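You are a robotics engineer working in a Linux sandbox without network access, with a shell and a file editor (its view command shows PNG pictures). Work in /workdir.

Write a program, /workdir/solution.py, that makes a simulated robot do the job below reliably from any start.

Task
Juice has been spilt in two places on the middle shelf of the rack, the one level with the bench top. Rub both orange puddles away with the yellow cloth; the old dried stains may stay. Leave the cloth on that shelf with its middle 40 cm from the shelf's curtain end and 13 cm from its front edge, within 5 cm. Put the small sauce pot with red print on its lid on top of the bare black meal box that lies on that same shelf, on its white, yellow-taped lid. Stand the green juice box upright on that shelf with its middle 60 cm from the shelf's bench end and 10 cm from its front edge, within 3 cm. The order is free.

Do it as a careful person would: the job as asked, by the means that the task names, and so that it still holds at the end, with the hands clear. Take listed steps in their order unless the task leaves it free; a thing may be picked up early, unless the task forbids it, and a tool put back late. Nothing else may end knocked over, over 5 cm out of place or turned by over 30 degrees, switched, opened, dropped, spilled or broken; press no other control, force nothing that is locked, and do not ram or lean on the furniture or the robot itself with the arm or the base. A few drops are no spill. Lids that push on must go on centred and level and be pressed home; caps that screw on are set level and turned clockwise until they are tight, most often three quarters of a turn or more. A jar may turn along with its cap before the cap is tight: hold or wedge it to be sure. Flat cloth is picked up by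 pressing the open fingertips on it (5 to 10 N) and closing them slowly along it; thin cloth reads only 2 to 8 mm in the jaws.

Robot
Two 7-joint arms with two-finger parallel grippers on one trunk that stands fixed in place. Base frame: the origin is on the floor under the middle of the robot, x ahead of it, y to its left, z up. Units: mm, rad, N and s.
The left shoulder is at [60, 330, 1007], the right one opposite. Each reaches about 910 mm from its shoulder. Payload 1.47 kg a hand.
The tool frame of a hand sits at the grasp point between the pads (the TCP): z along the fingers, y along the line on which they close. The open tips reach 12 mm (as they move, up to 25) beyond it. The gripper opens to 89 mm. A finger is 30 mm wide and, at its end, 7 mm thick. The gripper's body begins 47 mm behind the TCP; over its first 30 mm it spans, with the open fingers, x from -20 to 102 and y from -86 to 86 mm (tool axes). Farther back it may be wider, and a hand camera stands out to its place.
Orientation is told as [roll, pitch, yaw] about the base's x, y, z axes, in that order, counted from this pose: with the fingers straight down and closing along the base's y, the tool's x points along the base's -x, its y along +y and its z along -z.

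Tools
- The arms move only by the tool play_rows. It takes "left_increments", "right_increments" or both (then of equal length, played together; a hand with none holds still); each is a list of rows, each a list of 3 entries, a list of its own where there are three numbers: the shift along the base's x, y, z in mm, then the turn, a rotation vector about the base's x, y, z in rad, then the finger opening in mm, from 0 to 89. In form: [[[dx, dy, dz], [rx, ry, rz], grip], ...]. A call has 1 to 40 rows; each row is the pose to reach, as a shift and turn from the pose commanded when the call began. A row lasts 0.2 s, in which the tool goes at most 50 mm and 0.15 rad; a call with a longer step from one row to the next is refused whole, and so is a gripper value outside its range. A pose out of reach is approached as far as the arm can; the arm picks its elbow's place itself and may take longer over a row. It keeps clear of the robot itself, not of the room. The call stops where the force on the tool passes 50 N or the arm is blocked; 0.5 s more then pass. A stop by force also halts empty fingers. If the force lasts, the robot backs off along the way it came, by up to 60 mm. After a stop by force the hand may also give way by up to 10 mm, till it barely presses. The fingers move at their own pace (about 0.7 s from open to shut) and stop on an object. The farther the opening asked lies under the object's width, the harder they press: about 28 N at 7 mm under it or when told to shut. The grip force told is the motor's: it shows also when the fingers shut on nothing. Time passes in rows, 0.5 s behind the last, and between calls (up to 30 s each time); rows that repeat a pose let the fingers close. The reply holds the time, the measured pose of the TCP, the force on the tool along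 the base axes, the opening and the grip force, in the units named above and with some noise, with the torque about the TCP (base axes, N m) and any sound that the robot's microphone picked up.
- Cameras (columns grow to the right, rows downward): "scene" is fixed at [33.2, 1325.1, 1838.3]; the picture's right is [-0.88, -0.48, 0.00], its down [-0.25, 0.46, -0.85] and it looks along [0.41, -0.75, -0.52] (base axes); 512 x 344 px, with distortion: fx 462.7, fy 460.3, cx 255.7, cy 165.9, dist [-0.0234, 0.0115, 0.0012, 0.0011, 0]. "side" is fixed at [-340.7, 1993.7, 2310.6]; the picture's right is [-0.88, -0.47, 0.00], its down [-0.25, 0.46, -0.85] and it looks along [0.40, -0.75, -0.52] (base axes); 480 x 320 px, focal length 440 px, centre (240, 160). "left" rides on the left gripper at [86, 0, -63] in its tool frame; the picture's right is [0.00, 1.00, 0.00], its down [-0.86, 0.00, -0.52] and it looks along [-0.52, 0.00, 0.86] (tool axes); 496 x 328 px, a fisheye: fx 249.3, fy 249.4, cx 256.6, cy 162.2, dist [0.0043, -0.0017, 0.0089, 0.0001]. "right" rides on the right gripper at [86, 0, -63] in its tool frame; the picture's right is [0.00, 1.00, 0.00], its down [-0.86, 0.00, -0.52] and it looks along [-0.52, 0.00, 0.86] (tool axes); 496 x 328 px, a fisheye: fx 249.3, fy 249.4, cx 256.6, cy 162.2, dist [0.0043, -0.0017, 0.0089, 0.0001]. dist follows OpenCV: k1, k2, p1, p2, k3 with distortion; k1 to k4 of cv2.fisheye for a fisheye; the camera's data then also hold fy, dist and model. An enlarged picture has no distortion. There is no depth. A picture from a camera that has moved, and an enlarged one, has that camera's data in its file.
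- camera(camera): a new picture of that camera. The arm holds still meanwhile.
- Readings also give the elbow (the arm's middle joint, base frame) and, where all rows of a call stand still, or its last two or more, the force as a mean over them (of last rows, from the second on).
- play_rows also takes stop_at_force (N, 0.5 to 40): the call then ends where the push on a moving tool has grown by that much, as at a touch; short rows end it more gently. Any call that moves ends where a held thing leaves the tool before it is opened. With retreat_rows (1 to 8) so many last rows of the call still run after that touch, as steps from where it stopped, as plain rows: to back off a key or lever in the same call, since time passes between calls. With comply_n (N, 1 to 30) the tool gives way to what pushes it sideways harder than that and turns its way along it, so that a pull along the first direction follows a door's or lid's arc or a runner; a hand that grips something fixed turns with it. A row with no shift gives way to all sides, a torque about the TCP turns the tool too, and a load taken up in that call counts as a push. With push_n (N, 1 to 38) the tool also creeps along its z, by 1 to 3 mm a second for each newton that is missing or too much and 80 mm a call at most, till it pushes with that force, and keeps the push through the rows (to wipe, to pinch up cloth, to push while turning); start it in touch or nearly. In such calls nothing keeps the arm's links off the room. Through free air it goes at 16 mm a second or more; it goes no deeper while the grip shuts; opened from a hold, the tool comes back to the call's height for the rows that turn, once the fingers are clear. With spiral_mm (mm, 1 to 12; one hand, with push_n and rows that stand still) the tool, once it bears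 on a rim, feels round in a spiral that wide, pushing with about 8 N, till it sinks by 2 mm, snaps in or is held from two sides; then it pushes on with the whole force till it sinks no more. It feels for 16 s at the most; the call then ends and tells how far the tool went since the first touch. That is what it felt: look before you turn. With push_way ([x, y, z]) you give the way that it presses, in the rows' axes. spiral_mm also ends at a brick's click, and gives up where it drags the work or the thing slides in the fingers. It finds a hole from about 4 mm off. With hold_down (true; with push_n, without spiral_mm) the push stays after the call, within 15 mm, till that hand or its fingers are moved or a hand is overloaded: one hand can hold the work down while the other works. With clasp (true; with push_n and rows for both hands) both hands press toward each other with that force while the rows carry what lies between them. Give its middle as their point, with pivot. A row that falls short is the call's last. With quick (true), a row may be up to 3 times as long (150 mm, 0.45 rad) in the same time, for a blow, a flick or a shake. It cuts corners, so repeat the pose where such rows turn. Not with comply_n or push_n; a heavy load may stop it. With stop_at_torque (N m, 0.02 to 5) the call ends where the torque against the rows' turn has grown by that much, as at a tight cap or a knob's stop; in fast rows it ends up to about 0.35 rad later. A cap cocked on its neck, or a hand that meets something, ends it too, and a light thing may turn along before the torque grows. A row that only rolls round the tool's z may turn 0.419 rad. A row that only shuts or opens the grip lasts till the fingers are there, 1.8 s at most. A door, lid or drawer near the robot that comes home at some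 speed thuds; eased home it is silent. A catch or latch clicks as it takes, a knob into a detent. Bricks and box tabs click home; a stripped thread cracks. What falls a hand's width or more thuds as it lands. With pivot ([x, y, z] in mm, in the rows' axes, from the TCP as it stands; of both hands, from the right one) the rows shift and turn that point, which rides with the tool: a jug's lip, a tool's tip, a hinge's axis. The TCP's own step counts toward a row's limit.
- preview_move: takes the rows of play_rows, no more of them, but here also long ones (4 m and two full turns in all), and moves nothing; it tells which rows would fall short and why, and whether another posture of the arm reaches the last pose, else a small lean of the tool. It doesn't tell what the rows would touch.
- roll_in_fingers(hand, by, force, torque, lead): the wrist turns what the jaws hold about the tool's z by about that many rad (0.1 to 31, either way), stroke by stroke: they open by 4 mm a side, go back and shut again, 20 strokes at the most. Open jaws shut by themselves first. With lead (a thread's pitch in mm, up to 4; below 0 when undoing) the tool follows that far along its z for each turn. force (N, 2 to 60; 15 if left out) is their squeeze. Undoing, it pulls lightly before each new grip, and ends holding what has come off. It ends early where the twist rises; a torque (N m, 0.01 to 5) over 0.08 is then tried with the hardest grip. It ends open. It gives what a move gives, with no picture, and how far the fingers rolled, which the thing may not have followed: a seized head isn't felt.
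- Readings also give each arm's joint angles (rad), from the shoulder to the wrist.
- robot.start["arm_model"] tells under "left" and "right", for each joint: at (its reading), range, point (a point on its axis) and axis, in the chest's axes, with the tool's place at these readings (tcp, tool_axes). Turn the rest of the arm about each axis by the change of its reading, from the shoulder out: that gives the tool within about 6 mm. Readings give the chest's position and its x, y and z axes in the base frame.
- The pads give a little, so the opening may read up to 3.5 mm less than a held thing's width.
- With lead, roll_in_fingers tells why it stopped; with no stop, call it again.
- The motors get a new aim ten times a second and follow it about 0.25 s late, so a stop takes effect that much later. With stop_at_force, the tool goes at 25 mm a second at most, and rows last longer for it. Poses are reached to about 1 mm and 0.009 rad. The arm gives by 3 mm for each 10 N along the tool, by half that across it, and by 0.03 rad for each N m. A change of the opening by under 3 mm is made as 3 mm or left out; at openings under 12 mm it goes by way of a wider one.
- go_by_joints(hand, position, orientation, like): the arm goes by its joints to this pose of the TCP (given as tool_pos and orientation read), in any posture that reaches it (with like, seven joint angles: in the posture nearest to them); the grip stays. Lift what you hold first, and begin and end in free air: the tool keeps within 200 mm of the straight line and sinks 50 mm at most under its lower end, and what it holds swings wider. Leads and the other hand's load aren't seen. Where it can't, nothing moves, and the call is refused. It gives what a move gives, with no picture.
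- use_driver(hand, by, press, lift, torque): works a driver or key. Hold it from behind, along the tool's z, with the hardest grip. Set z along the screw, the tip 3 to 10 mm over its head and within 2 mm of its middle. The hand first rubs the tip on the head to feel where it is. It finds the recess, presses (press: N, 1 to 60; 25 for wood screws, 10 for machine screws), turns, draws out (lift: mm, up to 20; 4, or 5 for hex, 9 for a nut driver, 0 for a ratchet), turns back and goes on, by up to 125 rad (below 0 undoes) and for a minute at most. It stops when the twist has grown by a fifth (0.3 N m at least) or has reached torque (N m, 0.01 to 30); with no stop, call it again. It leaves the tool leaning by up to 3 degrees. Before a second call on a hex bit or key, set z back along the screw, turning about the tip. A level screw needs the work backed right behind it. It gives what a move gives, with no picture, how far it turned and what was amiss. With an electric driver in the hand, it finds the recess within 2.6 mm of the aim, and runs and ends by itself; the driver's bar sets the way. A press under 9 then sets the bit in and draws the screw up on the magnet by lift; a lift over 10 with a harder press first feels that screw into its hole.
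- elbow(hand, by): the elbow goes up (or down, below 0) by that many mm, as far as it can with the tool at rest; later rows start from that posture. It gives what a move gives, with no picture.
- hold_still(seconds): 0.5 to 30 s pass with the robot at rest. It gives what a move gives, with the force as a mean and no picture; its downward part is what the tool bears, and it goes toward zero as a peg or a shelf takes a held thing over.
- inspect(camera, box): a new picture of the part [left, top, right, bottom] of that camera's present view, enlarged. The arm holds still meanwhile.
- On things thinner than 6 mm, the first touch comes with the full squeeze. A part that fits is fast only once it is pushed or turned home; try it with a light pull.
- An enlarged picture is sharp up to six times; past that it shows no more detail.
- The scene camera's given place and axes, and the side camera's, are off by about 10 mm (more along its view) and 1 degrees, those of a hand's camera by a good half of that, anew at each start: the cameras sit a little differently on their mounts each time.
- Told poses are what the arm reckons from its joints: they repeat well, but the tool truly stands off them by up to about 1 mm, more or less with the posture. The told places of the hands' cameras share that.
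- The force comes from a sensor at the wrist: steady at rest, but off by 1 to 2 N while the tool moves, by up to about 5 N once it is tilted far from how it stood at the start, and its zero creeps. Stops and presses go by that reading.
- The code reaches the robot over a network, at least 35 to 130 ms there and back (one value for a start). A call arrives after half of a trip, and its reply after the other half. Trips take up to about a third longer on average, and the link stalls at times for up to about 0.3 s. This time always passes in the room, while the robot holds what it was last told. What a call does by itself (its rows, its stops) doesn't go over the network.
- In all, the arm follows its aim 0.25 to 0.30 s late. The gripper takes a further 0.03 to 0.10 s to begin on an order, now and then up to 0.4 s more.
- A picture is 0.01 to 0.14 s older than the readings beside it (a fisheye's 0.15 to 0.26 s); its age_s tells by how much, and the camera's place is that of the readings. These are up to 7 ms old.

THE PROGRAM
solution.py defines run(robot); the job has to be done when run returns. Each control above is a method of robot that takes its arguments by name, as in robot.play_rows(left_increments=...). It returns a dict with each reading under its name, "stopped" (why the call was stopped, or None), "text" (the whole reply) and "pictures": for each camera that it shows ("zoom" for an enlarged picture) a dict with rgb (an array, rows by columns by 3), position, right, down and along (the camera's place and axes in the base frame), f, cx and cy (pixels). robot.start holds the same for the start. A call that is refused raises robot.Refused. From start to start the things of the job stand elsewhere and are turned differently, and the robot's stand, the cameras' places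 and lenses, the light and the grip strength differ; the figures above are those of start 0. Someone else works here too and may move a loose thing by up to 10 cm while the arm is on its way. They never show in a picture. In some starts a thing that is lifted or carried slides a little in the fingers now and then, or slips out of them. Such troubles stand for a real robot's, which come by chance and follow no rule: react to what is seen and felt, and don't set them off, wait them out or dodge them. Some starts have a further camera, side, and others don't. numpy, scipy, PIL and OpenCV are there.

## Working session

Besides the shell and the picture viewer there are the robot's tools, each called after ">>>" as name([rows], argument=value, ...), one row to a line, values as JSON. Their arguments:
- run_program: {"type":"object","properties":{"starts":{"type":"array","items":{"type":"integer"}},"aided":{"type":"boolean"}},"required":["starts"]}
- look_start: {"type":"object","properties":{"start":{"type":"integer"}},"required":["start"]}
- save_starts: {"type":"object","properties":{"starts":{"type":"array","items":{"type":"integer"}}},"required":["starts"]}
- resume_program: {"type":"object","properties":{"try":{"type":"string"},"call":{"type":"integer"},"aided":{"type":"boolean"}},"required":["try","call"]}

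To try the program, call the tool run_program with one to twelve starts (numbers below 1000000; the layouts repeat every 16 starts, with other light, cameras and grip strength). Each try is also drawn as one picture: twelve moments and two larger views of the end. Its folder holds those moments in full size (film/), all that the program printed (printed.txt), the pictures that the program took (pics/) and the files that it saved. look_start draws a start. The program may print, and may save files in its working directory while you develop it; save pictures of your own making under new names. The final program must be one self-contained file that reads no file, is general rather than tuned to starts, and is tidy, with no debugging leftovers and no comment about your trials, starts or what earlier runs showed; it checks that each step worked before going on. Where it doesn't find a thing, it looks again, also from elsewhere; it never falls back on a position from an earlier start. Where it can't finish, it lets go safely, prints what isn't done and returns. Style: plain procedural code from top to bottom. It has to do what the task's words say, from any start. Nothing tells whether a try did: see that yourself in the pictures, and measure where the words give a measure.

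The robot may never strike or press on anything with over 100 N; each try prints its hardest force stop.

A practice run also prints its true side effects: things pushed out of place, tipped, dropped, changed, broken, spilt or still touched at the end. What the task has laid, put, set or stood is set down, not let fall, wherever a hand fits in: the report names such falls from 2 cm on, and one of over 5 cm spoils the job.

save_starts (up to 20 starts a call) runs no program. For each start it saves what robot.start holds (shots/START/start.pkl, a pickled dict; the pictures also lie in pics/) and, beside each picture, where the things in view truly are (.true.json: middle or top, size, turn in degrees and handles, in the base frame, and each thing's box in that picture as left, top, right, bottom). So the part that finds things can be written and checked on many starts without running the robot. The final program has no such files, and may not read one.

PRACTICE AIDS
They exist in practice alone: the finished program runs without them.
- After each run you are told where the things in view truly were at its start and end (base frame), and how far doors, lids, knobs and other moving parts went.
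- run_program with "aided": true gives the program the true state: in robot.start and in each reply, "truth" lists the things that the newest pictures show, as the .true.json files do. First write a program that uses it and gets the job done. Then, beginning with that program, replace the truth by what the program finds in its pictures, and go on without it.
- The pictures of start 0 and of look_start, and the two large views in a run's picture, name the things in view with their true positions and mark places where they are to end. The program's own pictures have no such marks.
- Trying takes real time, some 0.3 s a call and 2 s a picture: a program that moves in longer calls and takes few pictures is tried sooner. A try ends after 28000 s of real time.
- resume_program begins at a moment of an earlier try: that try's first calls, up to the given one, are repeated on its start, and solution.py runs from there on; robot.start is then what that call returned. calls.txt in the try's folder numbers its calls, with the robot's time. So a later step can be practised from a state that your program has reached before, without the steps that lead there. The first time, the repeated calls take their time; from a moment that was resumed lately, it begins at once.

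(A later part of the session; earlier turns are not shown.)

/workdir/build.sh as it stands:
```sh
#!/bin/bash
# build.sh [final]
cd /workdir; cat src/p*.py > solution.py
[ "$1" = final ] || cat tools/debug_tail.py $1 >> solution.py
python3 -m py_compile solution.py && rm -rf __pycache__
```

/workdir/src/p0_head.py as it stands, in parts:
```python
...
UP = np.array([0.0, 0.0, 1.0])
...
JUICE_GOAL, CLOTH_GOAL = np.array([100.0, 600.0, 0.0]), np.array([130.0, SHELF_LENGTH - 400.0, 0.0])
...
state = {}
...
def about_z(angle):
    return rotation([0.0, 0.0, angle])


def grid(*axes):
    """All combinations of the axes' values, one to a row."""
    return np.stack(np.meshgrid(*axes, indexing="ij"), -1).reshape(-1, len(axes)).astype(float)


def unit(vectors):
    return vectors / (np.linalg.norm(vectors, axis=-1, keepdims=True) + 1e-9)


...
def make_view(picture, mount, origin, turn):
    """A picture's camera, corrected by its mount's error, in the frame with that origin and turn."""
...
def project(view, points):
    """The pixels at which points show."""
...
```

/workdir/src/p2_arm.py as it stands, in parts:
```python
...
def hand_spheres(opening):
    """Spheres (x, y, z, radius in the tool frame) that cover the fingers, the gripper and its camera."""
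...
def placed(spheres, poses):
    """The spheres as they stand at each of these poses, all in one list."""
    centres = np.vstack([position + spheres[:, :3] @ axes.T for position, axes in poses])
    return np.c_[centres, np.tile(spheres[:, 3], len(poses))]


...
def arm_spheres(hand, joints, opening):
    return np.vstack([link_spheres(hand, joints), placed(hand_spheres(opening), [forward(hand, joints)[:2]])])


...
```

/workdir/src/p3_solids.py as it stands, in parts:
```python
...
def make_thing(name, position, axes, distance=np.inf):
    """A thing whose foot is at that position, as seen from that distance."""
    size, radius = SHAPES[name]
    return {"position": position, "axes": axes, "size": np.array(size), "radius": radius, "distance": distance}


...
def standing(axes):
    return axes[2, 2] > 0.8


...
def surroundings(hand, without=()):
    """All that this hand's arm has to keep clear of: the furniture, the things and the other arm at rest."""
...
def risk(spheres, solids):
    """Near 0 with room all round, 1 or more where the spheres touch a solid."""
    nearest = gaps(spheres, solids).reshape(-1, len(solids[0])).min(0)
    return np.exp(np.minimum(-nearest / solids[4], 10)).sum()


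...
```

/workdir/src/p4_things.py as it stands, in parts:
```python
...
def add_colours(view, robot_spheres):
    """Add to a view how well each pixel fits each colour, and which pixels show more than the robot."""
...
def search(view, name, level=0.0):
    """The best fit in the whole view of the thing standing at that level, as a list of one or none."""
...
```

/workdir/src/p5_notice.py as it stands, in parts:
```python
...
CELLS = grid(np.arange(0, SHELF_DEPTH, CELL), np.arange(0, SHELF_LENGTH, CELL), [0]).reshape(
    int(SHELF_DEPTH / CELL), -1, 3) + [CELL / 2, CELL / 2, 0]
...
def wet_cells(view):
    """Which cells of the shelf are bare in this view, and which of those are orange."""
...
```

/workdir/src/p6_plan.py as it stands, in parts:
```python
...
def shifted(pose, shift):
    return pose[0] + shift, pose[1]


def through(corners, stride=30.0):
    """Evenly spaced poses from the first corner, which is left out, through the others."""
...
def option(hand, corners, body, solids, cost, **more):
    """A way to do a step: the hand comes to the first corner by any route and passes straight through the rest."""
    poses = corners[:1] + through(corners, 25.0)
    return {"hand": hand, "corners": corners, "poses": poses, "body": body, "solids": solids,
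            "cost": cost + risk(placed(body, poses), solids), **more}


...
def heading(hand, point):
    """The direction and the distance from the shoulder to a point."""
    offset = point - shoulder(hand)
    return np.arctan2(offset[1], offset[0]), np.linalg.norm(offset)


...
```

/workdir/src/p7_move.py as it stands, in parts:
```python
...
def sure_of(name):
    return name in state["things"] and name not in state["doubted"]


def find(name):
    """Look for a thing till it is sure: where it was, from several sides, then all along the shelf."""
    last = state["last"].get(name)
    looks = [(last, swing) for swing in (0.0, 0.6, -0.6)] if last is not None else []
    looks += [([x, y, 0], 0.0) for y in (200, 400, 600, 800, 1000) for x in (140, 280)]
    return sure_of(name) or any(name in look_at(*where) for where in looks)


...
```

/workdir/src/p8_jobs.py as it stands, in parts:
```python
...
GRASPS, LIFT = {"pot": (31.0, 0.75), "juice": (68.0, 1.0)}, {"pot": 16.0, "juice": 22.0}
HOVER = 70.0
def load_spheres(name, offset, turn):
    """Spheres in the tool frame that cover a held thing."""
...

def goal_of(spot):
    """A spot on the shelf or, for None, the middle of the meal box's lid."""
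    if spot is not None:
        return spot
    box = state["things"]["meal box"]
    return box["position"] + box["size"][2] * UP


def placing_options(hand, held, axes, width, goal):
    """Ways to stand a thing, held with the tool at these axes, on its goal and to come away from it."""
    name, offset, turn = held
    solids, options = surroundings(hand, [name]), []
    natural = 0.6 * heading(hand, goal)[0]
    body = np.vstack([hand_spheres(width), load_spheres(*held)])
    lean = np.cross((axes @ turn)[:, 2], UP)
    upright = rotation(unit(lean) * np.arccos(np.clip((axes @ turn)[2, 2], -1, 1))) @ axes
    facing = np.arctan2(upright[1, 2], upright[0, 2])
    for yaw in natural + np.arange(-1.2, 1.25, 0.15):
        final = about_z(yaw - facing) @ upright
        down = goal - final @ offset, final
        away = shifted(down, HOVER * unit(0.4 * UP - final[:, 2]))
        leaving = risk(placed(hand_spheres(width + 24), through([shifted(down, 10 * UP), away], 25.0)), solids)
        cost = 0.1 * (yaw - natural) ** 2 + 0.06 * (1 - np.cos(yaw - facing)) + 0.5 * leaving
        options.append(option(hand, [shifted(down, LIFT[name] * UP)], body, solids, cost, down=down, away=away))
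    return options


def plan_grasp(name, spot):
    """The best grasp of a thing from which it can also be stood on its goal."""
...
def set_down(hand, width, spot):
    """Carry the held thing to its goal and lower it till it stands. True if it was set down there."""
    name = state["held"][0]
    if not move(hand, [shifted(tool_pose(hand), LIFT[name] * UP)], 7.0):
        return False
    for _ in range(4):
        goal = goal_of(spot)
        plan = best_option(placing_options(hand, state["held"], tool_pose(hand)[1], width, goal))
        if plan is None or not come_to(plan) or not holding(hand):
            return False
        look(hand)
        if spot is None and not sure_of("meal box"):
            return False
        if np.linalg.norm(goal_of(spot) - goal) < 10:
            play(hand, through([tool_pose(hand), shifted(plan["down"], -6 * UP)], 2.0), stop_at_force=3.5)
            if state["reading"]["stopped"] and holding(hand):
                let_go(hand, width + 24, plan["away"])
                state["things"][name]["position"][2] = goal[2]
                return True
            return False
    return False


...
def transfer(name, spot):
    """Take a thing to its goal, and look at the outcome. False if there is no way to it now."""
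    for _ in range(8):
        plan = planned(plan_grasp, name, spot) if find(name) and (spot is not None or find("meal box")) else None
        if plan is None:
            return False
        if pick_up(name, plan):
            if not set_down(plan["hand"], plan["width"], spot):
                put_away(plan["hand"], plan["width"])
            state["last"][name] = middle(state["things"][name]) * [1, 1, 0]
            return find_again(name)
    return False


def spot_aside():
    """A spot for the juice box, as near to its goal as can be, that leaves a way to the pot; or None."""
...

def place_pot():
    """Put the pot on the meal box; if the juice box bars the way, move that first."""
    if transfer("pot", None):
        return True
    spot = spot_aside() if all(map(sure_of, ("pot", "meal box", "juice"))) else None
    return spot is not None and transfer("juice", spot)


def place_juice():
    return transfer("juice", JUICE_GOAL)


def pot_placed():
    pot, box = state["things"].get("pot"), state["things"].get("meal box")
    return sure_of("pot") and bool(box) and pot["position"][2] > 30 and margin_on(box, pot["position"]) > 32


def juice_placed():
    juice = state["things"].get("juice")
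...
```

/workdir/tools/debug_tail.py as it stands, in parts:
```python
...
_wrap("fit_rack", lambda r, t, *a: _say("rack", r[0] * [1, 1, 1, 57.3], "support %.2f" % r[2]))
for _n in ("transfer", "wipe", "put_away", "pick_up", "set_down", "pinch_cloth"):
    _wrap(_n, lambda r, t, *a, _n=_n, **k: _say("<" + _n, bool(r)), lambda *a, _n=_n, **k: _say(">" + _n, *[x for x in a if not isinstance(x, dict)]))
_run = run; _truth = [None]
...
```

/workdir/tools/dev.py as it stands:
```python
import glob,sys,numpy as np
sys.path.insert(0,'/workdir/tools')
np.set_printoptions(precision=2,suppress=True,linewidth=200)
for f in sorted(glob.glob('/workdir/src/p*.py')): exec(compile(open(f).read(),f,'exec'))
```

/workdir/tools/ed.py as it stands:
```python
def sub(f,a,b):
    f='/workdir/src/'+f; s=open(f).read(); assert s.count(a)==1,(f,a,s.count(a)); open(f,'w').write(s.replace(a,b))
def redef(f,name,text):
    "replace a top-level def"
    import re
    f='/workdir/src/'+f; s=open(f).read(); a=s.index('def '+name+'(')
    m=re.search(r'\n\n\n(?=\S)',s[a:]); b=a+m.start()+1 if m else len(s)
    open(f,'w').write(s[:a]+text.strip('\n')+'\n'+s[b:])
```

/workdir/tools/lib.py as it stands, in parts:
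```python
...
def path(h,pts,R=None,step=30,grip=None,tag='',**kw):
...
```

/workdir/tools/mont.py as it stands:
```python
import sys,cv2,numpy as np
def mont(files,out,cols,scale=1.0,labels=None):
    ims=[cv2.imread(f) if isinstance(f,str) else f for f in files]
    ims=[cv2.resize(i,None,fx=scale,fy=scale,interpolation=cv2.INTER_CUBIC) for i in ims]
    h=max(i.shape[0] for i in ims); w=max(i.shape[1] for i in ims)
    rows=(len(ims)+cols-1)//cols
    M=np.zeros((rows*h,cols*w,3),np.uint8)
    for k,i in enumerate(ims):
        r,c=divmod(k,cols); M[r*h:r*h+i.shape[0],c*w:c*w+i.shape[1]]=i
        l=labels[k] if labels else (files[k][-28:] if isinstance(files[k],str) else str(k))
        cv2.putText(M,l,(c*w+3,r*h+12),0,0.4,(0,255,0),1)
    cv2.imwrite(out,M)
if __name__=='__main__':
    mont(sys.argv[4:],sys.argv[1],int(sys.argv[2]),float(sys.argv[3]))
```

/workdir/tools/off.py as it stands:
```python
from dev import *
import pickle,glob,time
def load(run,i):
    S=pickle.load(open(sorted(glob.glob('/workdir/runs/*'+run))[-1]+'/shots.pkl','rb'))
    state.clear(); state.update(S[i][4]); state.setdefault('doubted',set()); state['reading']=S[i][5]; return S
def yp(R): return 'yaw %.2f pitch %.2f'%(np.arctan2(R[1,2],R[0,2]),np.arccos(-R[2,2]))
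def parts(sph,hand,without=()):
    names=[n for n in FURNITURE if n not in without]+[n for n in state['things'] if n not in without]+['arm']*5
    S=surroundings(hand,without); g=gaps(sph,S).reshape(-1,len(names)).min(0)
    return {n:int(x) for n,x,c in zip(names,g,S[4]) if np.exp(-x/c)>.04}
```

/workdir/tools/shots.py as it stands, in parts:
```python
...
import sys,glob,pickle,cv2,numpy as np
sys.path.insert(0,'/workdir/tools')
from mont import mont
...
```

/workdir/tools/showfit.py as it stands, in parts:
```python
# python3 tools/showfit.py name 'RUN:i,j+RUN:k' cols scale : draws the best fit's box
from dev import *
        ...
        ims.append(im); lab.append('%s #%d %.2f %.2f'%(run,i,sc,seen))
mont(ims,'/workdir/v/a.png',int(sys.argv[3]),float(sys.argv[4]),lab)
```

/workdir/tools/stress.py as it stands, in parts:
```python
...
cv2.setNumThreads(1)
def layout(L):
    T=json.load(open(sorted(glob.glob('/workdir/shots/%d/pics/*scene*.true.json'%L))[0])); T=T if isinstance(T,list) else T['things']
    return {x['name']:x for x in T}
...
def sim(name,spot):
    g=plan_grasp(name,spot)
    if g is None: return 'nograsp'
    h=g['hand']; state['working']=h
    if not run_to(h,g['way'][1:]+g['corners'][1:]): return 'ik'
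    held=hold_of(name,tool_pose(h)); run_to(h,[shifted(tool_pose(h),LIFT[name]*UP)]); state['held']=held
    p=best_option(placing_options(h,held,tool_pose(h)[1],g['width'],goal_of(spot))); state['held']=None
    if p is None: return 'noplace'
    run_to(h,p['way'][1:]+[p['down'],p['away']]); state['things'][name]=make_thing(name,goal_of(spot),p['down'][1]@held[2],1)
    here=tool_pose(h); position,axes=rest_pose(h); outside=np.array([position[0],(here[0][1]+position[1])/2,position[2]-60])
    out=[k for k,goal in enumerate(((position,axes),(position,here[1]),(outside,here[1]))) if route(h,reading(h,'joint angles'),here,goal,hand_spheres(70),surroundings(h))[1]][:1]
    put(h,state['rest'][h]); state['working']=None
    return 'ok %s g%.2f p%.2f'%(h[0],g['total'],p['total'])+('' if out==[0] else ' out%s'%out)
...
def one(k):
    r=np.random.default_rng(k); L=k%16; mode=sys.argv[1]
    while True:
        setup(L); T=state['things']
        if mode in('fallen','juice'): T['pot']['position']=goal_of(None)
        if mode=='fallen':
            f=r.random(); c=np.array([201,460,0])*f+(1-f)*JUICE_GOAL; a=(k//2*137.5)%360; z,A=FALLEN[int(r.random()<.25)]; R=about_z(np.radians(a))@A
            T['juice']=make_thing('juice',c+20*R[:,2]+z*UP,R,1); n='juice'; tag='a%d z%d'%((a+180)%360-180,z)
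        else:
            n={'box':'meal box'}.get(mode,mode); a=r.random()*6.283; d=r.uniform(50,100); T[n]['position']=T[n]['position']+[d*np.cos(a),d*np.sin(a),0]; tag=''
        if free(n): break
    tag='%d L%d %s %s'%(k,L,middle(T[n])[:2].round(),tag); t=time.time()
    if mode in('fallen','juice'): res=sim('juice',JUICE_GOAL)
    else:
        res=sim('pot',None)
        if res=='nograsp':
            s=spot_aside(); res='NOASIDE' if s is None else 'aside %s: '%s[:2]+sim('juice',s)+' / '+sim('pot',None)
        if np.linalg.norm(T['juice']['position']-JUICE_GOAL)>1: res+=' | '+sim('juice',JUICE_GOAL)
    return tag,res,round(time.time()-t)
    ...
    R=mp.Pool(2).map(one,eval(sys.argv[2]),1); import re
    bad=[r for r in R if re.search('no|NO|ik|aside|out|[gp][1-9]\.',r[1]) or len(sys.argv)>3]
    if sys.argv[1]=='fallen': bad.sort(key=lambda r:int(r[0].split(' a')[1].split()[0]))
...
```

```bash
cd /workdir && cat > /tmp/e5.py <<'E'
import sys; sys.path.insert(0,'/workdir/tools')
from ed import *
redef('p8_jobs.py','goal_of','''
def goal_of(spot):
    """The pose that a thing is to take: the spot or, for None, upright in the middle of the meal box's lid."""
    box = state["things"].get("meal box")
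    return spot or (box["position"] + box["size"][2] * UP, np.eye(3))
''')
redef('p8_jobs.py','placing_options','''
def placing_options(hand, held, axes, width, goal):
    """Ways to set down a thing, held with the tool at these axes, and to come away. Upright, it may face any way."""
    name, offset, turn = held
    solids, natural, options = surroundings(hand, [name]), 0.6 * heading(hand, goal[0])[0], []
    body = np.vstack([hand_spheres(width), load_spheres(*held)])
    finals = [goal[1] @ turn.T]
    if standing(goal[1]):
        finals = [about_z(natural + swing - yaw_of(turn.T)) @ turn.T for swing in np.arange(-1.2, 1.25, 0.15)]
    for final in finals:
        down = goal[0] - final @ offset, final
        away = shifted(down, HOVER * unit(0.4 * UP - final[:, 2]))
        leaving = risk(placed(hand_spheres(width + 24), through([shifted(down, 10 * UP), away], 25.0)), solids)
        cost = 0.1 * (yaw_of(final) - natural) ** 2 + 0.015 * np.sum((final - axes) ** 2) + 0.5 * leaving
        options.append(option(hand, [shifted(down, LIFT[name] * UP)], body, solids, cost, down=down, away=away))
    return options
''')
sub('p0_head.py','''def grid(*axes):''','''def yaw_of(axes):
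    """The direction, seen from above, of the z axis."""
    return np.arctan2(axes[1, 2], axes[0, 2])


def grid(*axes):''')
sub('p8_jobs.py','np.linalg.norm(goal_of(spot) - goal) < 10','np.linalg.norm(goal_of(spot)[0] - goal[0]) < 10')
sub('p8_jobs.py','["position"][2] = goal[2]','["position"][2] = goal[0][2]')
sub('p8_jobs.py','if spot is None and not sure_of','if not spot and not sure_of')
sub('p8_jobs.py','(spot is not None or find("meal box"))','(spot or find("meal box"))')
redef('p8_jobs.py','spot_aside','''
def stopover(spots, name, spot):
    """The first of the spots to which the juice box can be moved so that the named thing can go to its own."""
    juice, solids = state["things"]["juice"], surroundings("left", ["juice", "shelf"])
    for pose in spots:
        state["things"]["juice"] = make_thing("juice", *pose)
        helps = risk(load_spheres("juice", *pose), solids) < 0.1 and plan_grasp(name, spot)
        state["things"]["juice"] = juice
        if helps and plan_grasp("juice", pose):
            return pose
    return None


def spots_aside():
    """Where the juice box can stand, the nearest to its goal first."""
    shifts = sorted(grid([0, 90], np.arange(-450, 451, 75), [0]), key=np.linalg.norm)
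    return [(JUICE_GOAL + shift, np.eye(3)) for shift in shifts]


def spots_lying():
    """Where the fallen juice box can be laid near the front, its cap turned toward the robot or sideways."""
    juice, spots = state["things"]["juice"], []
    for yaw, shift in grid([np.pi, 2.3, -2.3, 1.6, -1.6, 0.9], [0, -100]):
        axes = about_z(yaw - yaw_of(juice["axes"])) @ juice["axes"]
        spots.append((JUICE_GOAL + [0, shift, juice["position"][2]] - 60 * axes[:, 2], axes))
    return spots
''')
redef('p8_jobs.py','place_pot','''
def place_pot():
    """Put the pot on the meal box; if the juice box bars the way, move that first."""
    if transfer("pot", None):
        return True
    spot = all(map(sure_of, ("pot", "meal box", "juice"))) and stopover(spots_aside(), "pot", None)
    return bool(spot) and transfer("juice", spot)
''')
redef('p8_jobs.py','place_juice','''
def place_juice():
    """Stand the juice box on its goal; if it has fallen awkwardly, lay it round first."""
    goal = JUICE_GOAL, np.eye(3)
    if transfer("juice", goal):
        return True
    fallen = sure_of("juice") and not standing(state["things"]["juice"]["axes"])
    spot = fallen and stopover(spots_lying(), "juice", goal)
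    return bool(spot) and transfer("juice", spot)
''')
s=open('/workdir/tools/stress.py').read()
s=s.replace("make_thing(name,goal_of(spot),","make_thing(name,goal_of(spot)[0],").replace("=goal_of(None)","=goal_of(None)[0]").replace("sim('juice',JUICE_GOAL)","sim('juice',G)").replace("def layout","G=JUICE_GOAL,np.eye(3)\ndef layout")
s=s.replace("s=spot_aside();","s=stopover(spots_aside(),'pot',None);").replace("%s[:2]+","%s[0][:2]+").replace("re.search('no","re.search(r'no")
s=s.replace("res=sim('juice',G)\n    else:","""res=sim('juice',G)
    if mode=='fallen' and res[:2]=='no':
        s=stopover(spots_lying(),'juice',G); res='NOASIDE' if s is None else 'aside %.1f: '%yaw_of(s[1])+sim('juice',s)+' / '+sim('juice',G)
    if mode in('pot','box'):""")
open('/workdir/tools/stress.py','w').write(s)
E
python3 /tmp/e5.py; export OMP_NUM_THREADS=1 OPENBLAS_NUM_THREADS=1; time python3 tools/stress.py fallen 'range(48)' | grep -E "aside|NO|no|tried"
```

```text
25 L9 [132. 422.] a-150 z18 NOASIDE 14
31 L15 [158. 427.] a-97 z18 NOASIDE 14
4 L4 [150. 461.] a-85 z18 aside 2.3: noplace / noplace 11
5 L5 [188. 409.] a-85 z18 aside 2.3: noplace / nograsp 7
46 L14 [209. 396.] a-77 z22 NOASIDE 14
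47 L15 [192. 419.] a-77 z18 aside 1.6: ok l g0.92 p0.50 / ok l g0.61 p0.21 16
21 L5 [212. 419.] a-65 z18 aside 2.3: noplace / nograsp 7
37 L5 [227. 446.] a-45 z18 aside 2.3: ok l g1.12 p0.81 / ok l g0.40 p0.16 11
10 L10 [263. 424.] a-32 z22 aside 2.3: ok l g1.10 p0.84 / ok l g0.39 p0.16 14
26 L10 [227. 514.] a-12 z22 aside 2.3: ok l g1.03 p0.93 / ok l g0.39 p0.16 12
27 L11 [248. 485.] a-12 z18 aside -2.3: ok l g0.90 p0.63 / ok l g0.48 p0.18 9
0 L0 [243. 511.] a0 z18 aside 2.3: ok l g1.04 p0.81 / ok l g0.40 p0.16 11
43 L11 [244. 519.] a7 z22 aside -2.3: ok l g0.92 p0.64 / ok l g0.48 p0.18 9
16 L0 [231. 548.] a20 z18 aside 2.3: ok l g1.04 p0.81 / ok l g0.40 p0.16 12
17 L1 [260. 509.] a20 z22 aside -2.3: ok l g0.99 p0.66 / ok l g0.48 p0.18 11
32 L0 [177. 628.] a40 z18 aside 2.3: ok l g1.02 p0.79 / ok l g0.40 p0.16 10
6 L6 [202. 587.] a52 z18 aside 2.3: ok l g1.04 p0.94 / ok l g0.40 p0.30 13
7 L7 [211. 575.] a52 z18 aside 1.6: ok l g0.68 p0.35 / ok l g0.61 p0.21 20
23 L7 [194. 578.] a72 z18 NOASIDE 16
39 L7 [147. 609.] a92 z18 NOASIDE 19
48 tried; listed 31 max time 20
real	3m29.832s
user	6m49.145s
sys	0m0.669s
```

```bash
cd /workdir; export OMP_NUM_THREADS=1 OPENBLAS_NUM_THREADS=1; time python3 tools/stress.py pot 'range(128)'
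```

```text
Still running in the background as job /tmp/bash_jobs.1000/fc047a9c4a70 (pid 4057).
```

```bash
cat /tmp/bash_jobs.1000/fc047a9c4a70/stdout | cut -c1-140
```

```text
0 L0 [93. 55.]  ok r g1.25 p0.39 | ok l g0.34 p0.07 9
4 L4 [310. 455.]  aside [100. 600.]: ok r g0.29 p0.06 / ok r g0.33 p0.28 18
9 L9 [368. 488.]  NOASIDE | ok l g0.32 p0.06 13
10 L10 [399. 299.]  aside [100. 600.]: ok l g0.32 p0.09 / ok r g1.20 p0.42 19
17 L1 [329. 281.]  NOASIDE | ok l g0.33 p0.07 17
19 L3 [280. 418.]  aside [100. 600.]: ok l g0.32 p0.09 / ok l g0.36 p0.34 18
21 L5 [194. 121.]  ok l g1.10 p0.31 | ok l g0.30 p0.07 10
35 L3 [250. 428.]  aside [100. 600.]: ok l g0.33 p0.09 / ok l g0.35 p0.33 17
40 L8 [285. 279.]  aside [100. 600.]: ok r g0.32 p0.06 / ok l g1.47 p0.32 out[] 17
41 L9 [388. 600.]  NOASIDE | ok l g0.32 p0.06 13
43 L11 [390. 317.]  NOASIDE | ok l g0.33 p0.07 17
52 L4 [305. 446.]  aside [100. 600.]: ok r g0.29 p0.06 / ok r g0.32 p0.29 20
56 L8 [322. 288.]  ok r g1.18 p0.40 | ok r g0.32 p0.06 15
57 L9 [294. 468.]  aside [100. 600.]: ok l g0.32 p0.06 / ok l g0.44 p0.32 21
64 L0 [194. 129.]  ok r g1.04 p0.36 | ok l g0.34 p0.07 14
67 L3 [240. 395.]  ok r g1.24 p0.36 | ok l g0.32 p0.09 12
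68 L4 [272. 507.]  ok l g0.92 p1.14 | ok r g0.30 p0.06 17
69 L5 [197. 117.]  NOASIDE | ok l g0.30 p0.07 37
83 L3 [267. 414.]  ok r g1.43 p0.35 | ok l g0.32 p0.09 12
89 L9 [318. 484.]  aside [100. 600.]: ok l g0.32 p0.06 / ok l g0.73 p0.34 21
90 L10 [283. 375.]  ok r g0.50 p0.35 out[2] | ok l g0.32 p0.09 14
98 L2 [143. 153.]  ok r g1.31 p0.33 | ok l g0.32 p0.09 12
101 L5 [195. 122.]  NOASIDE | ok l g0.30 p0.07 39
105 L9 [260. 459.]  aside [100. 600.]: ok l g0.32 p0.06 / ok l g0.37 p0.31 16
116 L4 [284. 494.]  noplace | ok r g0.29 p0.06 11
118 L6 [342. 285.]  aside [100. 600.]: ok l g0.39 p0.11 / ok l g0.98 p0.38 15
121 L9 [280. 487.]  aside [100. 600.]: ok l g0.32 p0.06 / ok l g0.39 p0.34 17
128 tried; listed 27 max time 39
```

```bash
cd /workdir && sed -i 's/"pick_up", "set_down", "pinch_cloth")/"pick_up", "set_down", "pinch_cloth", "stopover", "come_over_cloth")/; s/\*\[x for x in a if not isinstance(x, dict)\]/*[x if isinstance(x, (str, float)) else x[0] for x in a if isinstance(x, (str, float, tuple))]/' tools/debug_tail.py && ./build.sh && mkdir -p bak/012 && cp src/* bak/012/ && cat tools/brief.py
```

```text
# brief.py RUN  -> short story of each try
import sys,glob,re
for d in sorted(glob.glob('/workdir/runs/'+sys.argv[1]+'*'),key=lambda s:int(s.split('start')[1])):
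    try: L=open(d+'/log.txt').read().split('\n')
    except Exception: continue
    out=[];looks=0
    for l in L:
        b=l[11:].strip() if len(l)>11 else ''
        b=l.split(None,2)[2] if len(l.split())>2 else ''
        if b.startswith('look#'): looks+=1
        if b.startswith('>transfer') or b.startswith('>wipe'): out.append('|'+b.split()[-1].strip('>')+'#%d'%looks)
        elif b.startswith('NO OPTION'): out.append('NOOPT')
        elif b.startswith('<') and b.split()[0] in('<pick_up','<set_down','<pinch_cloth') and 'False' in b: out.append(b.split()[0][1:].upper()+'-FAIL')
        elif b.startswith('plan'):
            t=float(b.split()[5])
            if t>.6: out.append('cost%.2f'%t)
        elif b.startswith('play') and 'stopped' in b and 'changed by as much' not in b: out.append('STOP['+b[b.index('stopped'):][:90]+']')
        elif b.startswith('END'): out.append('END t=%s real=%s looks=%d'%(l.split()[0],l.split()[1],looks))
    print(d.split('/')[-1],'L%d'%(int(d.split('start')[1])%16),' '.join(out),open(d+'/printed.txt').read()[-200:].strip())
```

>>> run_program(starts=[65,66,67,68,73,77,78,72], aided=true)

```text
start 65: the program ran to its end; ended at 180 s after 63 calls; force stops 0; side effects: none; picture: runs/012_start65/film.png
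truly, at the start (base frame, mm): cleaning cloth middle [670.0, 349.0, 921.0], its own corners [[591.0, 417.0, 912.0], [588.0, 403.0, 918.0], [580.0, 404.0, 923.0], [600.0, 417.0, 930.0]], 29% lying open; middle rack shelf top [759.0, 150.0, 909.0], turned -90.0 degrees; chilli sauce pot middle [845.0, -121.0, 925.0], turned 62.0 degrees; taped box of rice middle [670.0, -268.0, 934.0], turned -34.0 degrees; juice box middle [750.0, 10.0, 968.0], turned -90.0 degrees; order slip middle [579.0, 328.0, 1456.0], its own corners [[550.0, 336.0, 1334.0], [550.0, 274.0, 1339.0], [626.0, 314.0, 1577.0], [625.0, 373.0, 1572.0]], 37% lying open; bag of order two middle [635.0, 252.0, 1474.0]; order slip middle [599.0, 44.0, 1479.0], its own corners [[554.0, 89.0, 1351.0], [546.0, 27.0, 1358.0], [641.0, 6.0, 1605.0], [648.0, 62.0, 1593.0]], 44% lying open; lid middle [750.0, 10.0, 1025.0], turned -90.0 degrees; bag of order one middle [645.0, -58.0, 1481.0]
truly, at the end (base frame, mm): cleaning cloth middle [670.0, 349.0, 921.0], its own corners [[591.0, 417.0, 912.0], [588.0, 403.0, 918.0], [580.0, 404.0, 923.0], [600.0, 417.0, 930.0]], 29% lying open; middle rack shelf top [759.0, 150.0, 909.0], turned -90.0 degrees; chilli sauce pot middle [670.0, -267.0, 976.0], turned 76.0 degrees; taped box of rice middle [670.0, -268.0, 934.0], turned -34.0 degrees; juice box middle [648.0, 150.0, 968.0], turned -76.0 degrees; order slip middle [579.0, 328.0, 1456.0], its own corners [[550.0, 336.0, 1334.0], [550.0, 274.0, 1339.0], [626.0, 314.0, 1577.0], [625.0, 373.0, 1572.0]], 37% lying open; lid middle [648.0, 150.0, 1025.0], turned -76.0 degrees; bag of order two middle [635.0, 252.0, 1474.0]
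truly, parts that move: spray bottle trigger turns from 0 (shut) to 20 (open) degrees: -0 at the start, -0 to -0 on the way, -0 at the end
Not done: wiping the puddles away and leaving the cloth in its place

start 66: the program ran to its end; ended at 325 s after 109 calls; force stops 0; side effects: none; picture: runs/012_start66/film.png
truly, at the start (base frame, mm): cleaning cloth middle [620.0, 399.0, 921.0], its own corners [[541.0, 467.0, 912.0], [538.0, 453.0, 918.0], [531.0, 454.0, 923.0], [550.0, 467.0, 930.0]], 29% lying open; middle rack shelf top [709.0, 200.0, 909.0], turned -90.0 degrees; chilli sauce pot middle [652.0, -298.0, 925.0], turned -146.0 degrees; taped box of rice middle [614.0, -155.0, 934.0], turned -177.0 degrees; juice box middle [700.0, 60.0, 968.0], turned -90.0 degrees; order slip middle [529.0, 378.0, 1456.0], its own corners [[500.0, 386.0, 1334.0], [500.0, 324.0, 1339.0], [576.0, 364.0, 1577.0], [575.0, 423.0, 1572.0]], 37% lying open; bag of order two middle [585.0, 302.0, 1474.0]; lid middle [700.0, 60.0, 1025.0], turned -90.0 degrees; bag of order one middle [595.0, -8.0, 1481.0]; order slip middle [549.0, 94.0, 1479.0], its own corners [[504.0, 139.0, 1351.0], [496.0, 77.0, 1358.0], [591.0, 56.0, 1605.0], [598.0, 112.0, 1593.0]], 44% lying open
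truly, at the end (base frame, mm): cleaning cloth middle [620.0, 399.0, 921.0], its own corners [[541.0, 467.0, 912.0], [538.0, 453.0, 918.0], [531.0, 454.0, 923.0], [550.0, 467.0, 930.0]], 29% lying open; middle rack shelf top [709.0, 200.0, 909.0], turned -90.0 degrees; chilli sauce pot middle [612.0, -145.0, 976.0], turned -59.0 degrees; taped box of rice middle [614.0, -155.0, 934.0], turned -177.0 degrees; juice box middle [602.0, 200.0, 968.0], turned -99.0 degrees; lid middle [602.0, 200.0, 1025.0], turned -99.0 degrees; order slip middle [529.0, 378.0, 1456.0], its own corners [[500.0, 386.0, 1334.0], [500.0, 324.0, 1339.0], [576.0, 364.0, 1577.0], [575.0, 423.0, 1572.0]], 37% lying open; bag of order two middle [585.0, 302.0, 1474.0]; order label middle [763.0, -302.0, 1106.0], its own corners [[740.0, -264.0, 1069.0], [757.0, -340.0, 1069.0], [781.0, -340.0, 1144.0], [778.0, -262.0, 1144.0]], 59% lying open; bag of order three middle [574.0, 609.0, 1476.0]
truly, parts that move: spray bottle trigger turns from 0 (shut) to 20 (open) degrees: -0 at the start, -0 to -0 on the way, -0 at the end
Not done: wiping the puddles away and leaving the cloth in its place

start 67: the program ran to its end; ended at 155 s after 65 calls; force stops 0; side effects: none; picture: runs/012_start67/film.png
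truly, at the start (base frame, mm): cleaning cloth middle [620.0, 399.0, 921.0], its own corners [[541.0, 467.0, 912.0], [538.0, 453.0, 918.0], [531.0, 454.0, 923.0], [550.0, 467.0, 930.0]], 29% lying open; middle rack shelf top [709.0, 200.0, 909.0], turned -90.0 degrees; chilli sauce pot middle [787.0, -34.0, 925.0], turned 146.0 degrees; taped box of rice middle [572.0, -177.0, 934.0], turned 49.0 degrees; juice box middle [700.0, 60.0, 968.0], turned -90.0 degrees; order slip middle [529.0, 378.0, 1456.0], its own corners [[500.0, 386.0, 1334.0], [500.0, 324.0, 1339.0], [576.0, 364.0, 1577.0], [575.0, 423.0, 1572.0]], 37% lying open; lid middle [700.0, 60.0, 1025.0], turned -90.0 degrees; order slip middle [549.0, 94.0, 1479.0], its own corners [[504.0, 139.0, 1351.0], [496.0, 77.0, 1358.0], [591.0, 56.0, 1605.0], [598.0, 112.0, 1593.0]], 44% lying open; bag of order one middle [595.0, -8.0, 1481.0]; bag of order two middle [585.0, 302.0, 1474.0]; bag of order three middle [574.0, 609.0, 1476.0]; order slip middle [520.0, 712.0, 1421.0], its own corners [[497.0, 749.0, 1272.0], [497.0, 690.0, 1259.0], [566.0, 680.0, 1578.0], [567.0, 746.0, 1577.0]], 27% lying open
truly, at the end (base frame, mm): cleaning cloth middle [637.0, 402.0, 924.0], its own corners [[568.0, 475.0, 912.0], [564.0, 462.0, 918.0], [555.0, 461.0, 923.0], [574.0, 477.0, 930.0]], 24% lying open; middle rack shelf top [709.0, 200.0, 909.0], turned -90.0 degrees; chilli sauce pot middle [573.0, -177.0, 976.0], turned 99.0 degrees; taped box of rice middle [572.0, -177.0, 934.0], turned 49.0 degrees; juice box middle [598.0, 199.0, 968.0], turned -73.0 degrees; lid middle [598.0, 199.0, 1025.0], turned -73.0 degrees; order slip middle [529.0, 378.0, 1456.0], its own corners [[500.0, 386.0, 1334.0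], [500.0, 324.0, 1339.0], [576.0, 364.0, 1577.0], [575.0, 423.0, 1572.0]], 37% lying open; bag of order two middle [585.0, 302.0, 1474.0]; order label middle [763.0, -302.0, 1106.0], its own corners [[740.0, -264.0, 1069.0], [757.0, -340.0, 1069.0], [781.0, -340.0, 1144.0], [778.0, -262.0, 1144.0]], 59% lying open; bag of order three middle [574.0, 609.0, 1476.0]

start 68: the program ran to its end; ended at 159 s after 65 calls; force stops 0; side effects: none; picture: runs/012_start68/film.png
truly, at the start (base frame, mm): cleaning cloth middle [620.0, 199.0, 921.0], its own corners [[541.0, 267.0, 912.0], [538.0, 253.0, 918.0], [530.0, 254.0, 923.0], [550.0, 267.0, 930.0]], 29% lying open; middle rack shelf top [709.0, 0.0, 909.0], turned -90.0 degrees; chilli sauce pot middle [863.0, -102.0, 925.0], turned -128.0 degrees; taped box of rice middle [656.0, -267.0, 934.0], turned -20.0 degrees; juice box middle [700.0, -140.0, 968.0], turned -90.0 degrees; order slip middle [529.0, 178.0, 1456.0], its own corners [[500.0, 186.0, 1334.0], [500.0, 124.0, 1339.0], [576.0, 164.0, 1577.0], [575.0, 223.0, 1572.0]], 37% lying open; bag of order two middle [585.0, 102.0, 1474.0]; lid middle [700.0, -140.0, 1025.0], turned -90.0 degrees; order slip middle [549.0, -106.0, 1479.0], its own corners [[504.0, -61.0, 1351.0], [496.0, -123.0, 1358.0], [591.0, -144.0, 1605.0], [598.0, -88.0, 1593.0]], 44% lying open; bag of order one middle [595.0, -208.0, 1481.0]
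truly, at the end (base frame, mm): cleaning cloth middle [635.0, 200.0, 923.0], its own corners [[567.0, 275.0, 912.0], [561.0, 262.0, 918.0], [552.0, 261.0, 923.0], [572.0, 276.0, 930.0]], 26% lying open; middle rack shelf top [709.0, 0.0, 909.0], turned -90.0 degrees; chilli sauce pot middle [656.0, -268.0, 976.0], turned -132.0 degrees; taped box of rice middle [656.0, -267.0, 934.0], turned -20.0 degrees; juice box middle [598.0, 0.0, 968.0], turned -72.0 degrees; order slip middle [520.0, 512.0, 1421.0], its own corners [[497.0, 549.0, 1272.0], [496.0, 490.0, 1259.0], [566.0, 480.0, 1578.0], [567.0, 546.0, 1577.0]], 27% lying open; bag of order three middle [574.0, 409.0, 1476.0]; order slip middle [529.0, 178.0, 1456.0], its own corners [[500.0, 186.0, 1334.0], [500.0, 124.0, 1339.0], [576.0, 164.0, 1577.0], [575.0, 223.0, 1572.0]], 37% lying open; bag of order one middle [595.0, -208.0, 1481.0]; order label middle [763.0, -502.0, 1106.0], its own corners [[740.0, -464.0, 1069.0], [757.0, -540.0, 1069.0], [781.0, -540.0, 1144.0], [778.0, -462.0, 1144.0]], 59% lying open

start 73: the program ran to its end; ended at 149 s after 64 calls; force stops 0; side effects: none; picture: runs/012_start73/film.png
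truly, at the start (base frame, mm): cleaning cloth middle [720.0, 400.0, 921.0], its own corners [[641.0, 467.0, 912.0], [638.0, 453.0, 918.0], [630.0, 454.0, 923.0], [650.0, 468.0, 930.0]], 29% lying open; middle rack shelf top [809.0, 200.0, 909.0], turned -90.0 degrees; chilli sauce pot middle [923.0, 135.0, 925.0], turned 5.0 degrees; taped box of rice middle [705.0, -126.0, 934.0], turned 95.0 degrees; juice box middle [800.0, 60.0, 968.0], turned -90.0 degrees; order slip middle [629.0, 379.0, 1456.0], its own corners [[600.0, 386.0, 1334.0], [600.0, 324.0, 1339.0], [676.0, 364.0, 1577.0], [675.0, 423.0, 1572.0]], 37% lying open; bag of order two middle [685.0, 302.0, 1474.0]; order slip middle [649.0, 94.0, 1479.0], its own corners [[604.0, 139.0, 1351.0], [596.0, 77.0, 1358.0], [691.0, 56.0, 1605.0], [698.0, 112.0, 1593.0]], 44% lying open; bag of order one middle [695.0, -7.0, 1481.0]
truly, at the end (base frame, mm): cleaning cloth middle [736.0, 401.0, 924.0], its own corners [[668.0, 473.0, 912.0], [661.0, 461.0, 917.0], [652.0, 460.0, 923.0], [672.0, 476.0, 929.0]], 25% lying open; middle rack shelf top [809.0, 200.0, 909.0], turned -90.0 degrees; chilli sauce pot middle [706.0, -126.0, 976.0], turned 13.0 degrees; taped box of rice middle [705.0, -126.0, 934.0], turned 95.0 degrees; juice box middle [703.0, 200.0, 968.0], turned -97.0 degrees; order slip middle [629.0, 379.0, 1456.0], its own corners [[600.0, 386.0, 1334.0], [600.0, 324.0, 1339.0], [676.0, 364.0, 1577.0], [675.0, 423.0, 1572.0]], 37% lying open; lid middle [703.0, 200.0, 1025.0], turned -97.0 degrees

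start 77: the program ran to its end; ended at 230 s after 71 calls; force stops 0; side effects: none; picture: runs/012_start77/film.png
truly, at the start (base frame, mm): cleaning cloth middle [620.0, 599.0, 921.0], its own corners [[541.0, 667.0, 912.0], [538.0, 653.0, 918.0], [531.0, 654.0, 923.0], [550.0, 667.0, 930.0]], 29% lying open; middle rack shelf top [709.0, 400.0, 909.0], turned -90.0 degrees; chilli sauce pot middle [546.0, 271.0, 925.0], turned 34.0 degrees; taped box of rice middle [615.0, 1.0, 934.0], turned 179.0 degrees; juice box middle [700.0, 260.0, 968.0], turned -90.0 degrees; order slip middle [549.0, 294.0, 1479.0], its own corners [[504.0, 339.0, 1351.0], [496.0, 277.0, 1358.0], [591.0, 256.0, 1605.0], [599.0, 312.0, 1593.0]], 44% lying open; order slip middle [529.0, 578.0, 1456.0], its own corners [[500.0, 586.0, 1334.0], [500.0, 524.0, 1339.0], [576.0, 564.0, 1577.0], [575.0, 623.0, 1572.0]], 37% lying open; bag of order two middle [585.0, 502.0, 1474.0]; bag of order one middle [595.0, 192.0, 1481.0]
truly, at the end (base frame, mm): cleaning cloth middle [620.0, 599.0, 921.0], its own corners [[541.0, 667.0, 912.0], [538.0, 653.0, 918.0], [531.0, 654.0, 923.0], [550.0, 667.0, 930.0]], 29% lying open; middle rack shelf top [709.0, 400.0, 909.0], turned -90.0 degrees; chilli sauce pot middle [616.0, -3.0, 976.0], turned 23.0 degrees; taped box of rice middle [615.0, 1.0, 934.0], turned 179.0 degrees; juice box middle [599.0, 399.0, 968.0], turned -87.0 degrees; lid middle [599.0, 399.0, 1025.0], turned -87.0 degrees; order slip middle [549.0, 294.0, 1479.0], its own corners [[504.0, 339.0, 1351.0], [496.0, 277.0, 1358.0], [591.0, 256.0, 1605.0], [599.0, 312.0, 1593.0]], 44% lying open; bag of order two middle [585.0, 502.0, 1474.0]; order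 slip middle [529.0, 578.0, 1456.0], its own corners [[500.0, 586.0, 1334.0], [500.0, 524.0, 1339.0], [576.0, 564.0, 1577.0], [575.0, 623.0, 1572.0]], 37% lying open; bag of order one middle [595.0, 192.0, 1481.0]
truly, parts that move: spray bottle trigger turns from 0 (shut) to 20 (open) degrees: -0 at the start, -0 to -0 on the way, -0 at the end
Not done: wiping the puddles away and leaving the cloth in its place

start 78: the program ran to its end; ended at 161 s after 65 calls; force stops 0; side effects: none; picture: runs/012_start78/film.png
truly, at the start (base frame, mm): cleaning cloth middle [720.0, 399.0, 921.0], its own corners [[641.0, 467.0, 912.0], [638.0, 453.0, 918.0], [631.0, 454.0, 923.0], [650.0, 467.0, 930.0]], 29% lying open; middle rack shelf top [809.0, 200.0, 909.0], turned -90.0 degrees; chilli sauce pot middle [670.0, 113.0, 925.0], turned 30.0 degrees; taped box of rice middle [679.0, -220.0, 934.0], turned -172.0 degrees; juice box middle [800.0, 60.0, 968.0], turned -90.0 degrees; order slip middle [629.0, 378.0, 1456.0], its own corners [[600.0, 386.0, 1334.0], [600.0, 324.0, 1339.0], [676.0, 364.0, 1577.0], [675.0, 423.0, 1572.0]], 37% lying open; bag of order one middle [695.0, -8.0, 1481.0]; order slip middle [649.0, 94.0, 1479.0], its own corners [[604.0, 139.0, 1351.0], [596.0, 77.0, 1358.0], [691.0, 56.0, 1605.0], [698.0, 112.0, 1593.0]], 44% lying open; bag of order two middle [685.0, 302.0, 1474.0]
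truly, at the end (base frame, mm): cleaning cloth middle [733.0, 405.0, 922.0], its own corners [[659.0, 475.0, 912.0], [654.0, 462.0, 918.0], [646.0, 464.0, 923.0], [665.0, 478.0, 930.0]], 26% lying open; middle rack shelf top [809.0, 200.0, 909.0], turned -90.0 degrees; chilli sauce pot middle [684.0, -216.0, 976.0], turned 16.0 degrees; taped box of rice middle [679.0, -220.0, 934.0], turned -172.0 degrees; juice box middle [696.0, 201.0, 968.0], turned -75.0 degrees; lid middle [696.0, 201.0, 1025.0], turned -75.0 degrees; order slip middle [629.0, 378.0, 1456.0], its own corners [[600.0, 386.0, 1334.0], [600.0, 324.0, 1339.0], [676.0, 364.0, 1577.0], [675.0, 423.0, 1572.0]], 37% lying open

start 72: the program ran to its end; ended at 149 s after 66 calls; force stops 0; side effects: none; picture: runs/012_start72/film.png
truly, at the start (base frame, mm): cleaning cloth middle [620.0, 300.0, 921.0], its own corners [[541.0, 367.0, 912.0], [538.0, 353.0, 918.0], [530.0, 354.0, 923.0], [550.0, 368.0, 930.0]], 29% lying open; middle rack shelf top [709.0, 100.0, 909.0], turned -90.0 degrees; chilli sauce pot middle [735.0, -202.0, 925.0], turned -3.0 degrees; taped box of rice middle [585.0, -225.0, 934.0], turned 177.0 degrees; juice box middle [700.0, -40.0, 968.0], turned -90.0 degrees; order slip middle [529.0, 279.0, 1456.0], its own corners [[500.0, 286.0, 1334.0], [500.0, 224.0, 1339.0], [576.0, 264.0, 1577.0], [575.0, 323.0, 1572.0]], 37% lying open; bag of order two middle [585.0, 202.0, 1474.0]; lid middle [700.0, -40.0, 1025.0], turned -90.0 degrees; bag of order one middle [595.0, -107.0, 1481.0]; order slip middle [549.0, -6.0, 1479.0], its own corners [[504.0, 39.0, 1351.0], [496.0, -23.0, 1358.0], [591.0, -44.0, 1605.0], [598.0, 12.0, 1593.0]],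 44% lying open
truly, at the end (base frame, mm): cleaning cloth middle [637.0, 302.0, 923.0], its own corners [[569.0, 376.0, 912.0], [563.0, 363.0, 918.0], [554.0, 362.0, 923.0], [573.0, 378.0, 929.0]], 27% lying open; middle rack shelf top [709.0, 100.0, 909.0], turned -90.0 degrees; chilli sauce pot middle [583.0, -222.0, 976.0], turned 19.0 degrees; taped box of rice middle [585.0, -225.0, 934.0], turned 177.0 degrees; juice box middle [600.0, 101.0, 968.0], turned -76.0 degrees; order slip middle [529.0, 279.0, 1456.0], its own corners [[500.0, 286.0, 1334.0], [500.0, 224.0, 1339.0], [576.0, 264.0, 1577.0], [575.0, 323.0, 1572.0]], 37% lying open; lid middle [600.0, 101.0, 1025.0], turned -76.0 degrees; order slip middle [520.0, 612.0, 1421.0], its own corners [[497.0, 650.0, 1272.0], [496.0, 590.0, 1259.0], [566.0, 581.0, 1578.0], [567.0, 646.0, 1577.0]], 27% lying open; bag of order three middle [574.0, 509.0, 1476.0]; bag of order two middle [585.0, 202.0, 1474.0]; order label middle [763.0, -401.0, 1106.0], its own corners [[741.0, -364.0, 1069.0], [757.0, -440.0, 1069.0], [781.0, -440.0, 1144.0], [778.0, -362.0, 1144.0]], 59% lying open
```

```bash
cd /workdir && python3 tools/brief.py 012 | cut -c1-260; for s in 65 77; do grep -vE "truth" runs/012_start$s/log.txt | sed -E 's/ [mjpb]\([^)]*\)//g' | awk '/>wipe/{f=1} f{print; if(++n>7) exit}' | cut -c1-170; done
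```

```text
012_start65 L1 |wipe#6 NOOPT NOOPT |pot#6 |0.]#10 |wipe#16 NOOPT NOOPT |wipe#18 NOOPT NOOPT END t=180.2 real=412 looks=20 Not done: wiping the puddles away and leaving the cloth in its place
012_start66 L2 |wipe#6 NOOPT NOOPT |pot#6 PICK_UP-FAIL cost0.81 PICK_UP-FAIL cost0.82 PICK_UP-FAIL cost0.81 PICK_UP-FAIL cost0.81 PICK_UP-FAIL cost0.85 PICK_UP-FAIL cost0.84 PICK_UP-FAIL cost0.81 PICK_UP-FAIL |0.]#22 |wipe#27 NOOPT NOOPT |pot#27 cost0.71 |wipe
012_start67 L3 |wipe#4 |pot#7 |0.]#11 END t=154.6 real=554 looks=17 
012_start68 L4 |wipe#4 |pot#7 cost0.77 cost0.90 |0.]#11 END t=158.8 real=609 looks=17 
012_start72 L8 |wipe#4 |pot#7 |0.]#11 END t=149.4 real=575 looks=18 
012_start73 L9 |wipe#4 |pot#7 cost0.71 |0.]#11 END t=149.1 real=602 looks=17 
012_start77 L13 |wipe#6 NOOPT NOOPT |pot#6 |0.]#10 |wipe#17 NOOPT NOOPT |wipe#20 NOOPT NOOPT END t=230.4 real=488 looks=23 Not done: wiping the puddles away and leaving the cloth in its place
012_start78 L14 |wipe#4 |pot#6 |0.]#10 END t=160.6 real=617 looks=17 
 41.4  104 >wipe
 41.4  104 >come_over_cloth
 41.4  116   NO OPTION of 40 best [np.float64(46016.05), np.float64(46016.05), np.float64(46016.96)] 0.0s
 52.2  130    play r 10 [-200.   90.  252.] yaw 0.00 pitch 0.66 w 88.8 g 0 F [-0.7  0.1 -0.5]  
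 52.2  136   NO OPTION of 40 best [np.float64(46016.05), np.float64(46016.05), np.float64(46017.06)] 0.0s
 52.2  136 <come_over_cloth False
 52.2  136 <wipe False
 52.2  136 >transfer pot
 46.9  114 >wipe
 46.9  114 >come_over_cloth
 46.9  121   NO OPTION of 40 best [np.float64(44723.84), np.float64(44724.06), np.float64(45375.57)] 0.0s
 58.0  136    play l 13 [-150.  561.  250.] yaw -0.00 pitch 0.65 w 88.8 g 0 F [ 0.1 -0.2  0.2]  
 59.2  144   NO OPTION of 40 best [np.float64(44723.94), np.float64(44724.06), np.float64(45375.67)] 0.0s
 59.2  144 <come_over_cloth False
 59.2  144 <wipe False
 59.2  144 >transfer pot
```

```bash
cd /workdir && for s in 65 66 77 67; do grep "look#" runs/012_start$s/log.txt | head -6 | sed -E 's/ [mjpc]\([^)]*\)//g' | cut -c12-110 | sed -n '1p;4p;6p'; done; cat > tools/showwet.py <<'E'
# python3 tools/showwet.py 'RUN:i,j+RUN:k' cols scale : wet cells of that view (red), bare (dots), spilt (blue)
from dev import *
from mont import mont
import pickle
ims=[];lab=[]
for spec in sys.argv[1].split('+'):
    run,idx=spec.rsplit(':',1); S=pickle.load(open(sorted(glob.glob('/workdir/runs/*'+run.replace(':','_start')))[-1]+'/shots.pkl','rb'))
    for i in eval('['+idx+']'):
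        hand,pic,arms,T,st,rd=S[i]; state.clear(); state.update(st); state['reading']=rd
        v=add_colours(make_view(pic,state['mount'][hand],state['origin'],state['turn']),np.vstack([arm_spheres(*a) for a in arms]))
        bare,wet=wet_cells(v); im=pic['rgb'][...,::-1]; im=cv2.convertScaleAbs(im,alpha=min(2.5,105/im.mean())).copy()
        for p in np.int32(project(v,CELLS[wet])): im[p[1],p[0]]=(0,0,255)
        ims.append(im); lab.append('%s #%d'%(run,i))
mont(ims,'/workdir/v/a.png',int(sys.argv[2]),float(sys.argv[3]),lab)
E
python3 tools/showwet.py '012:65:0,4+012:66:0,4+012:77:0,4' 3 1.0
```

```text
  look#0 r mjp wet [14336, 1344, 432, 288, 112, 96, 64]
  look#3 l jc wet [16160, 4656, 3488, 432, 288, 160, 112, 96, 64]
  look#5 r mjpb b(300,135,0,-1) wet [16640, 4592, 3488, 2320, 160, 144, 64, 48]
  look#0 r mjp wet [13360, 1440, 112, 64, 64]
  look#3 l c wet [8944, 5056, 3264, 2048, 112, 64, 64, 64]
  look#5 r mjpb b(300,139,0,179) wet [13712, 4480, 3264, 304, 128, 80, 64, 64]
  look#0 r mjp wet [13056, 752, 112, 80, 64, 64]
  look#3 l c wet [12912, 4768, 3376, 128, 112, 80, 64, 64]
  look#5 l mjb b(298,137,0,179) wet [14944, 5216, 3376, 208, 176, 144, 128, 80, 64]
  look#0 r mjpb b(299,141,0,178) wet [1616]
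  look#3 l c b(299,141,0,178) wet [4720, 3376, 64]
  look#5 l jc b(299,141,0,178) wet [80]
```

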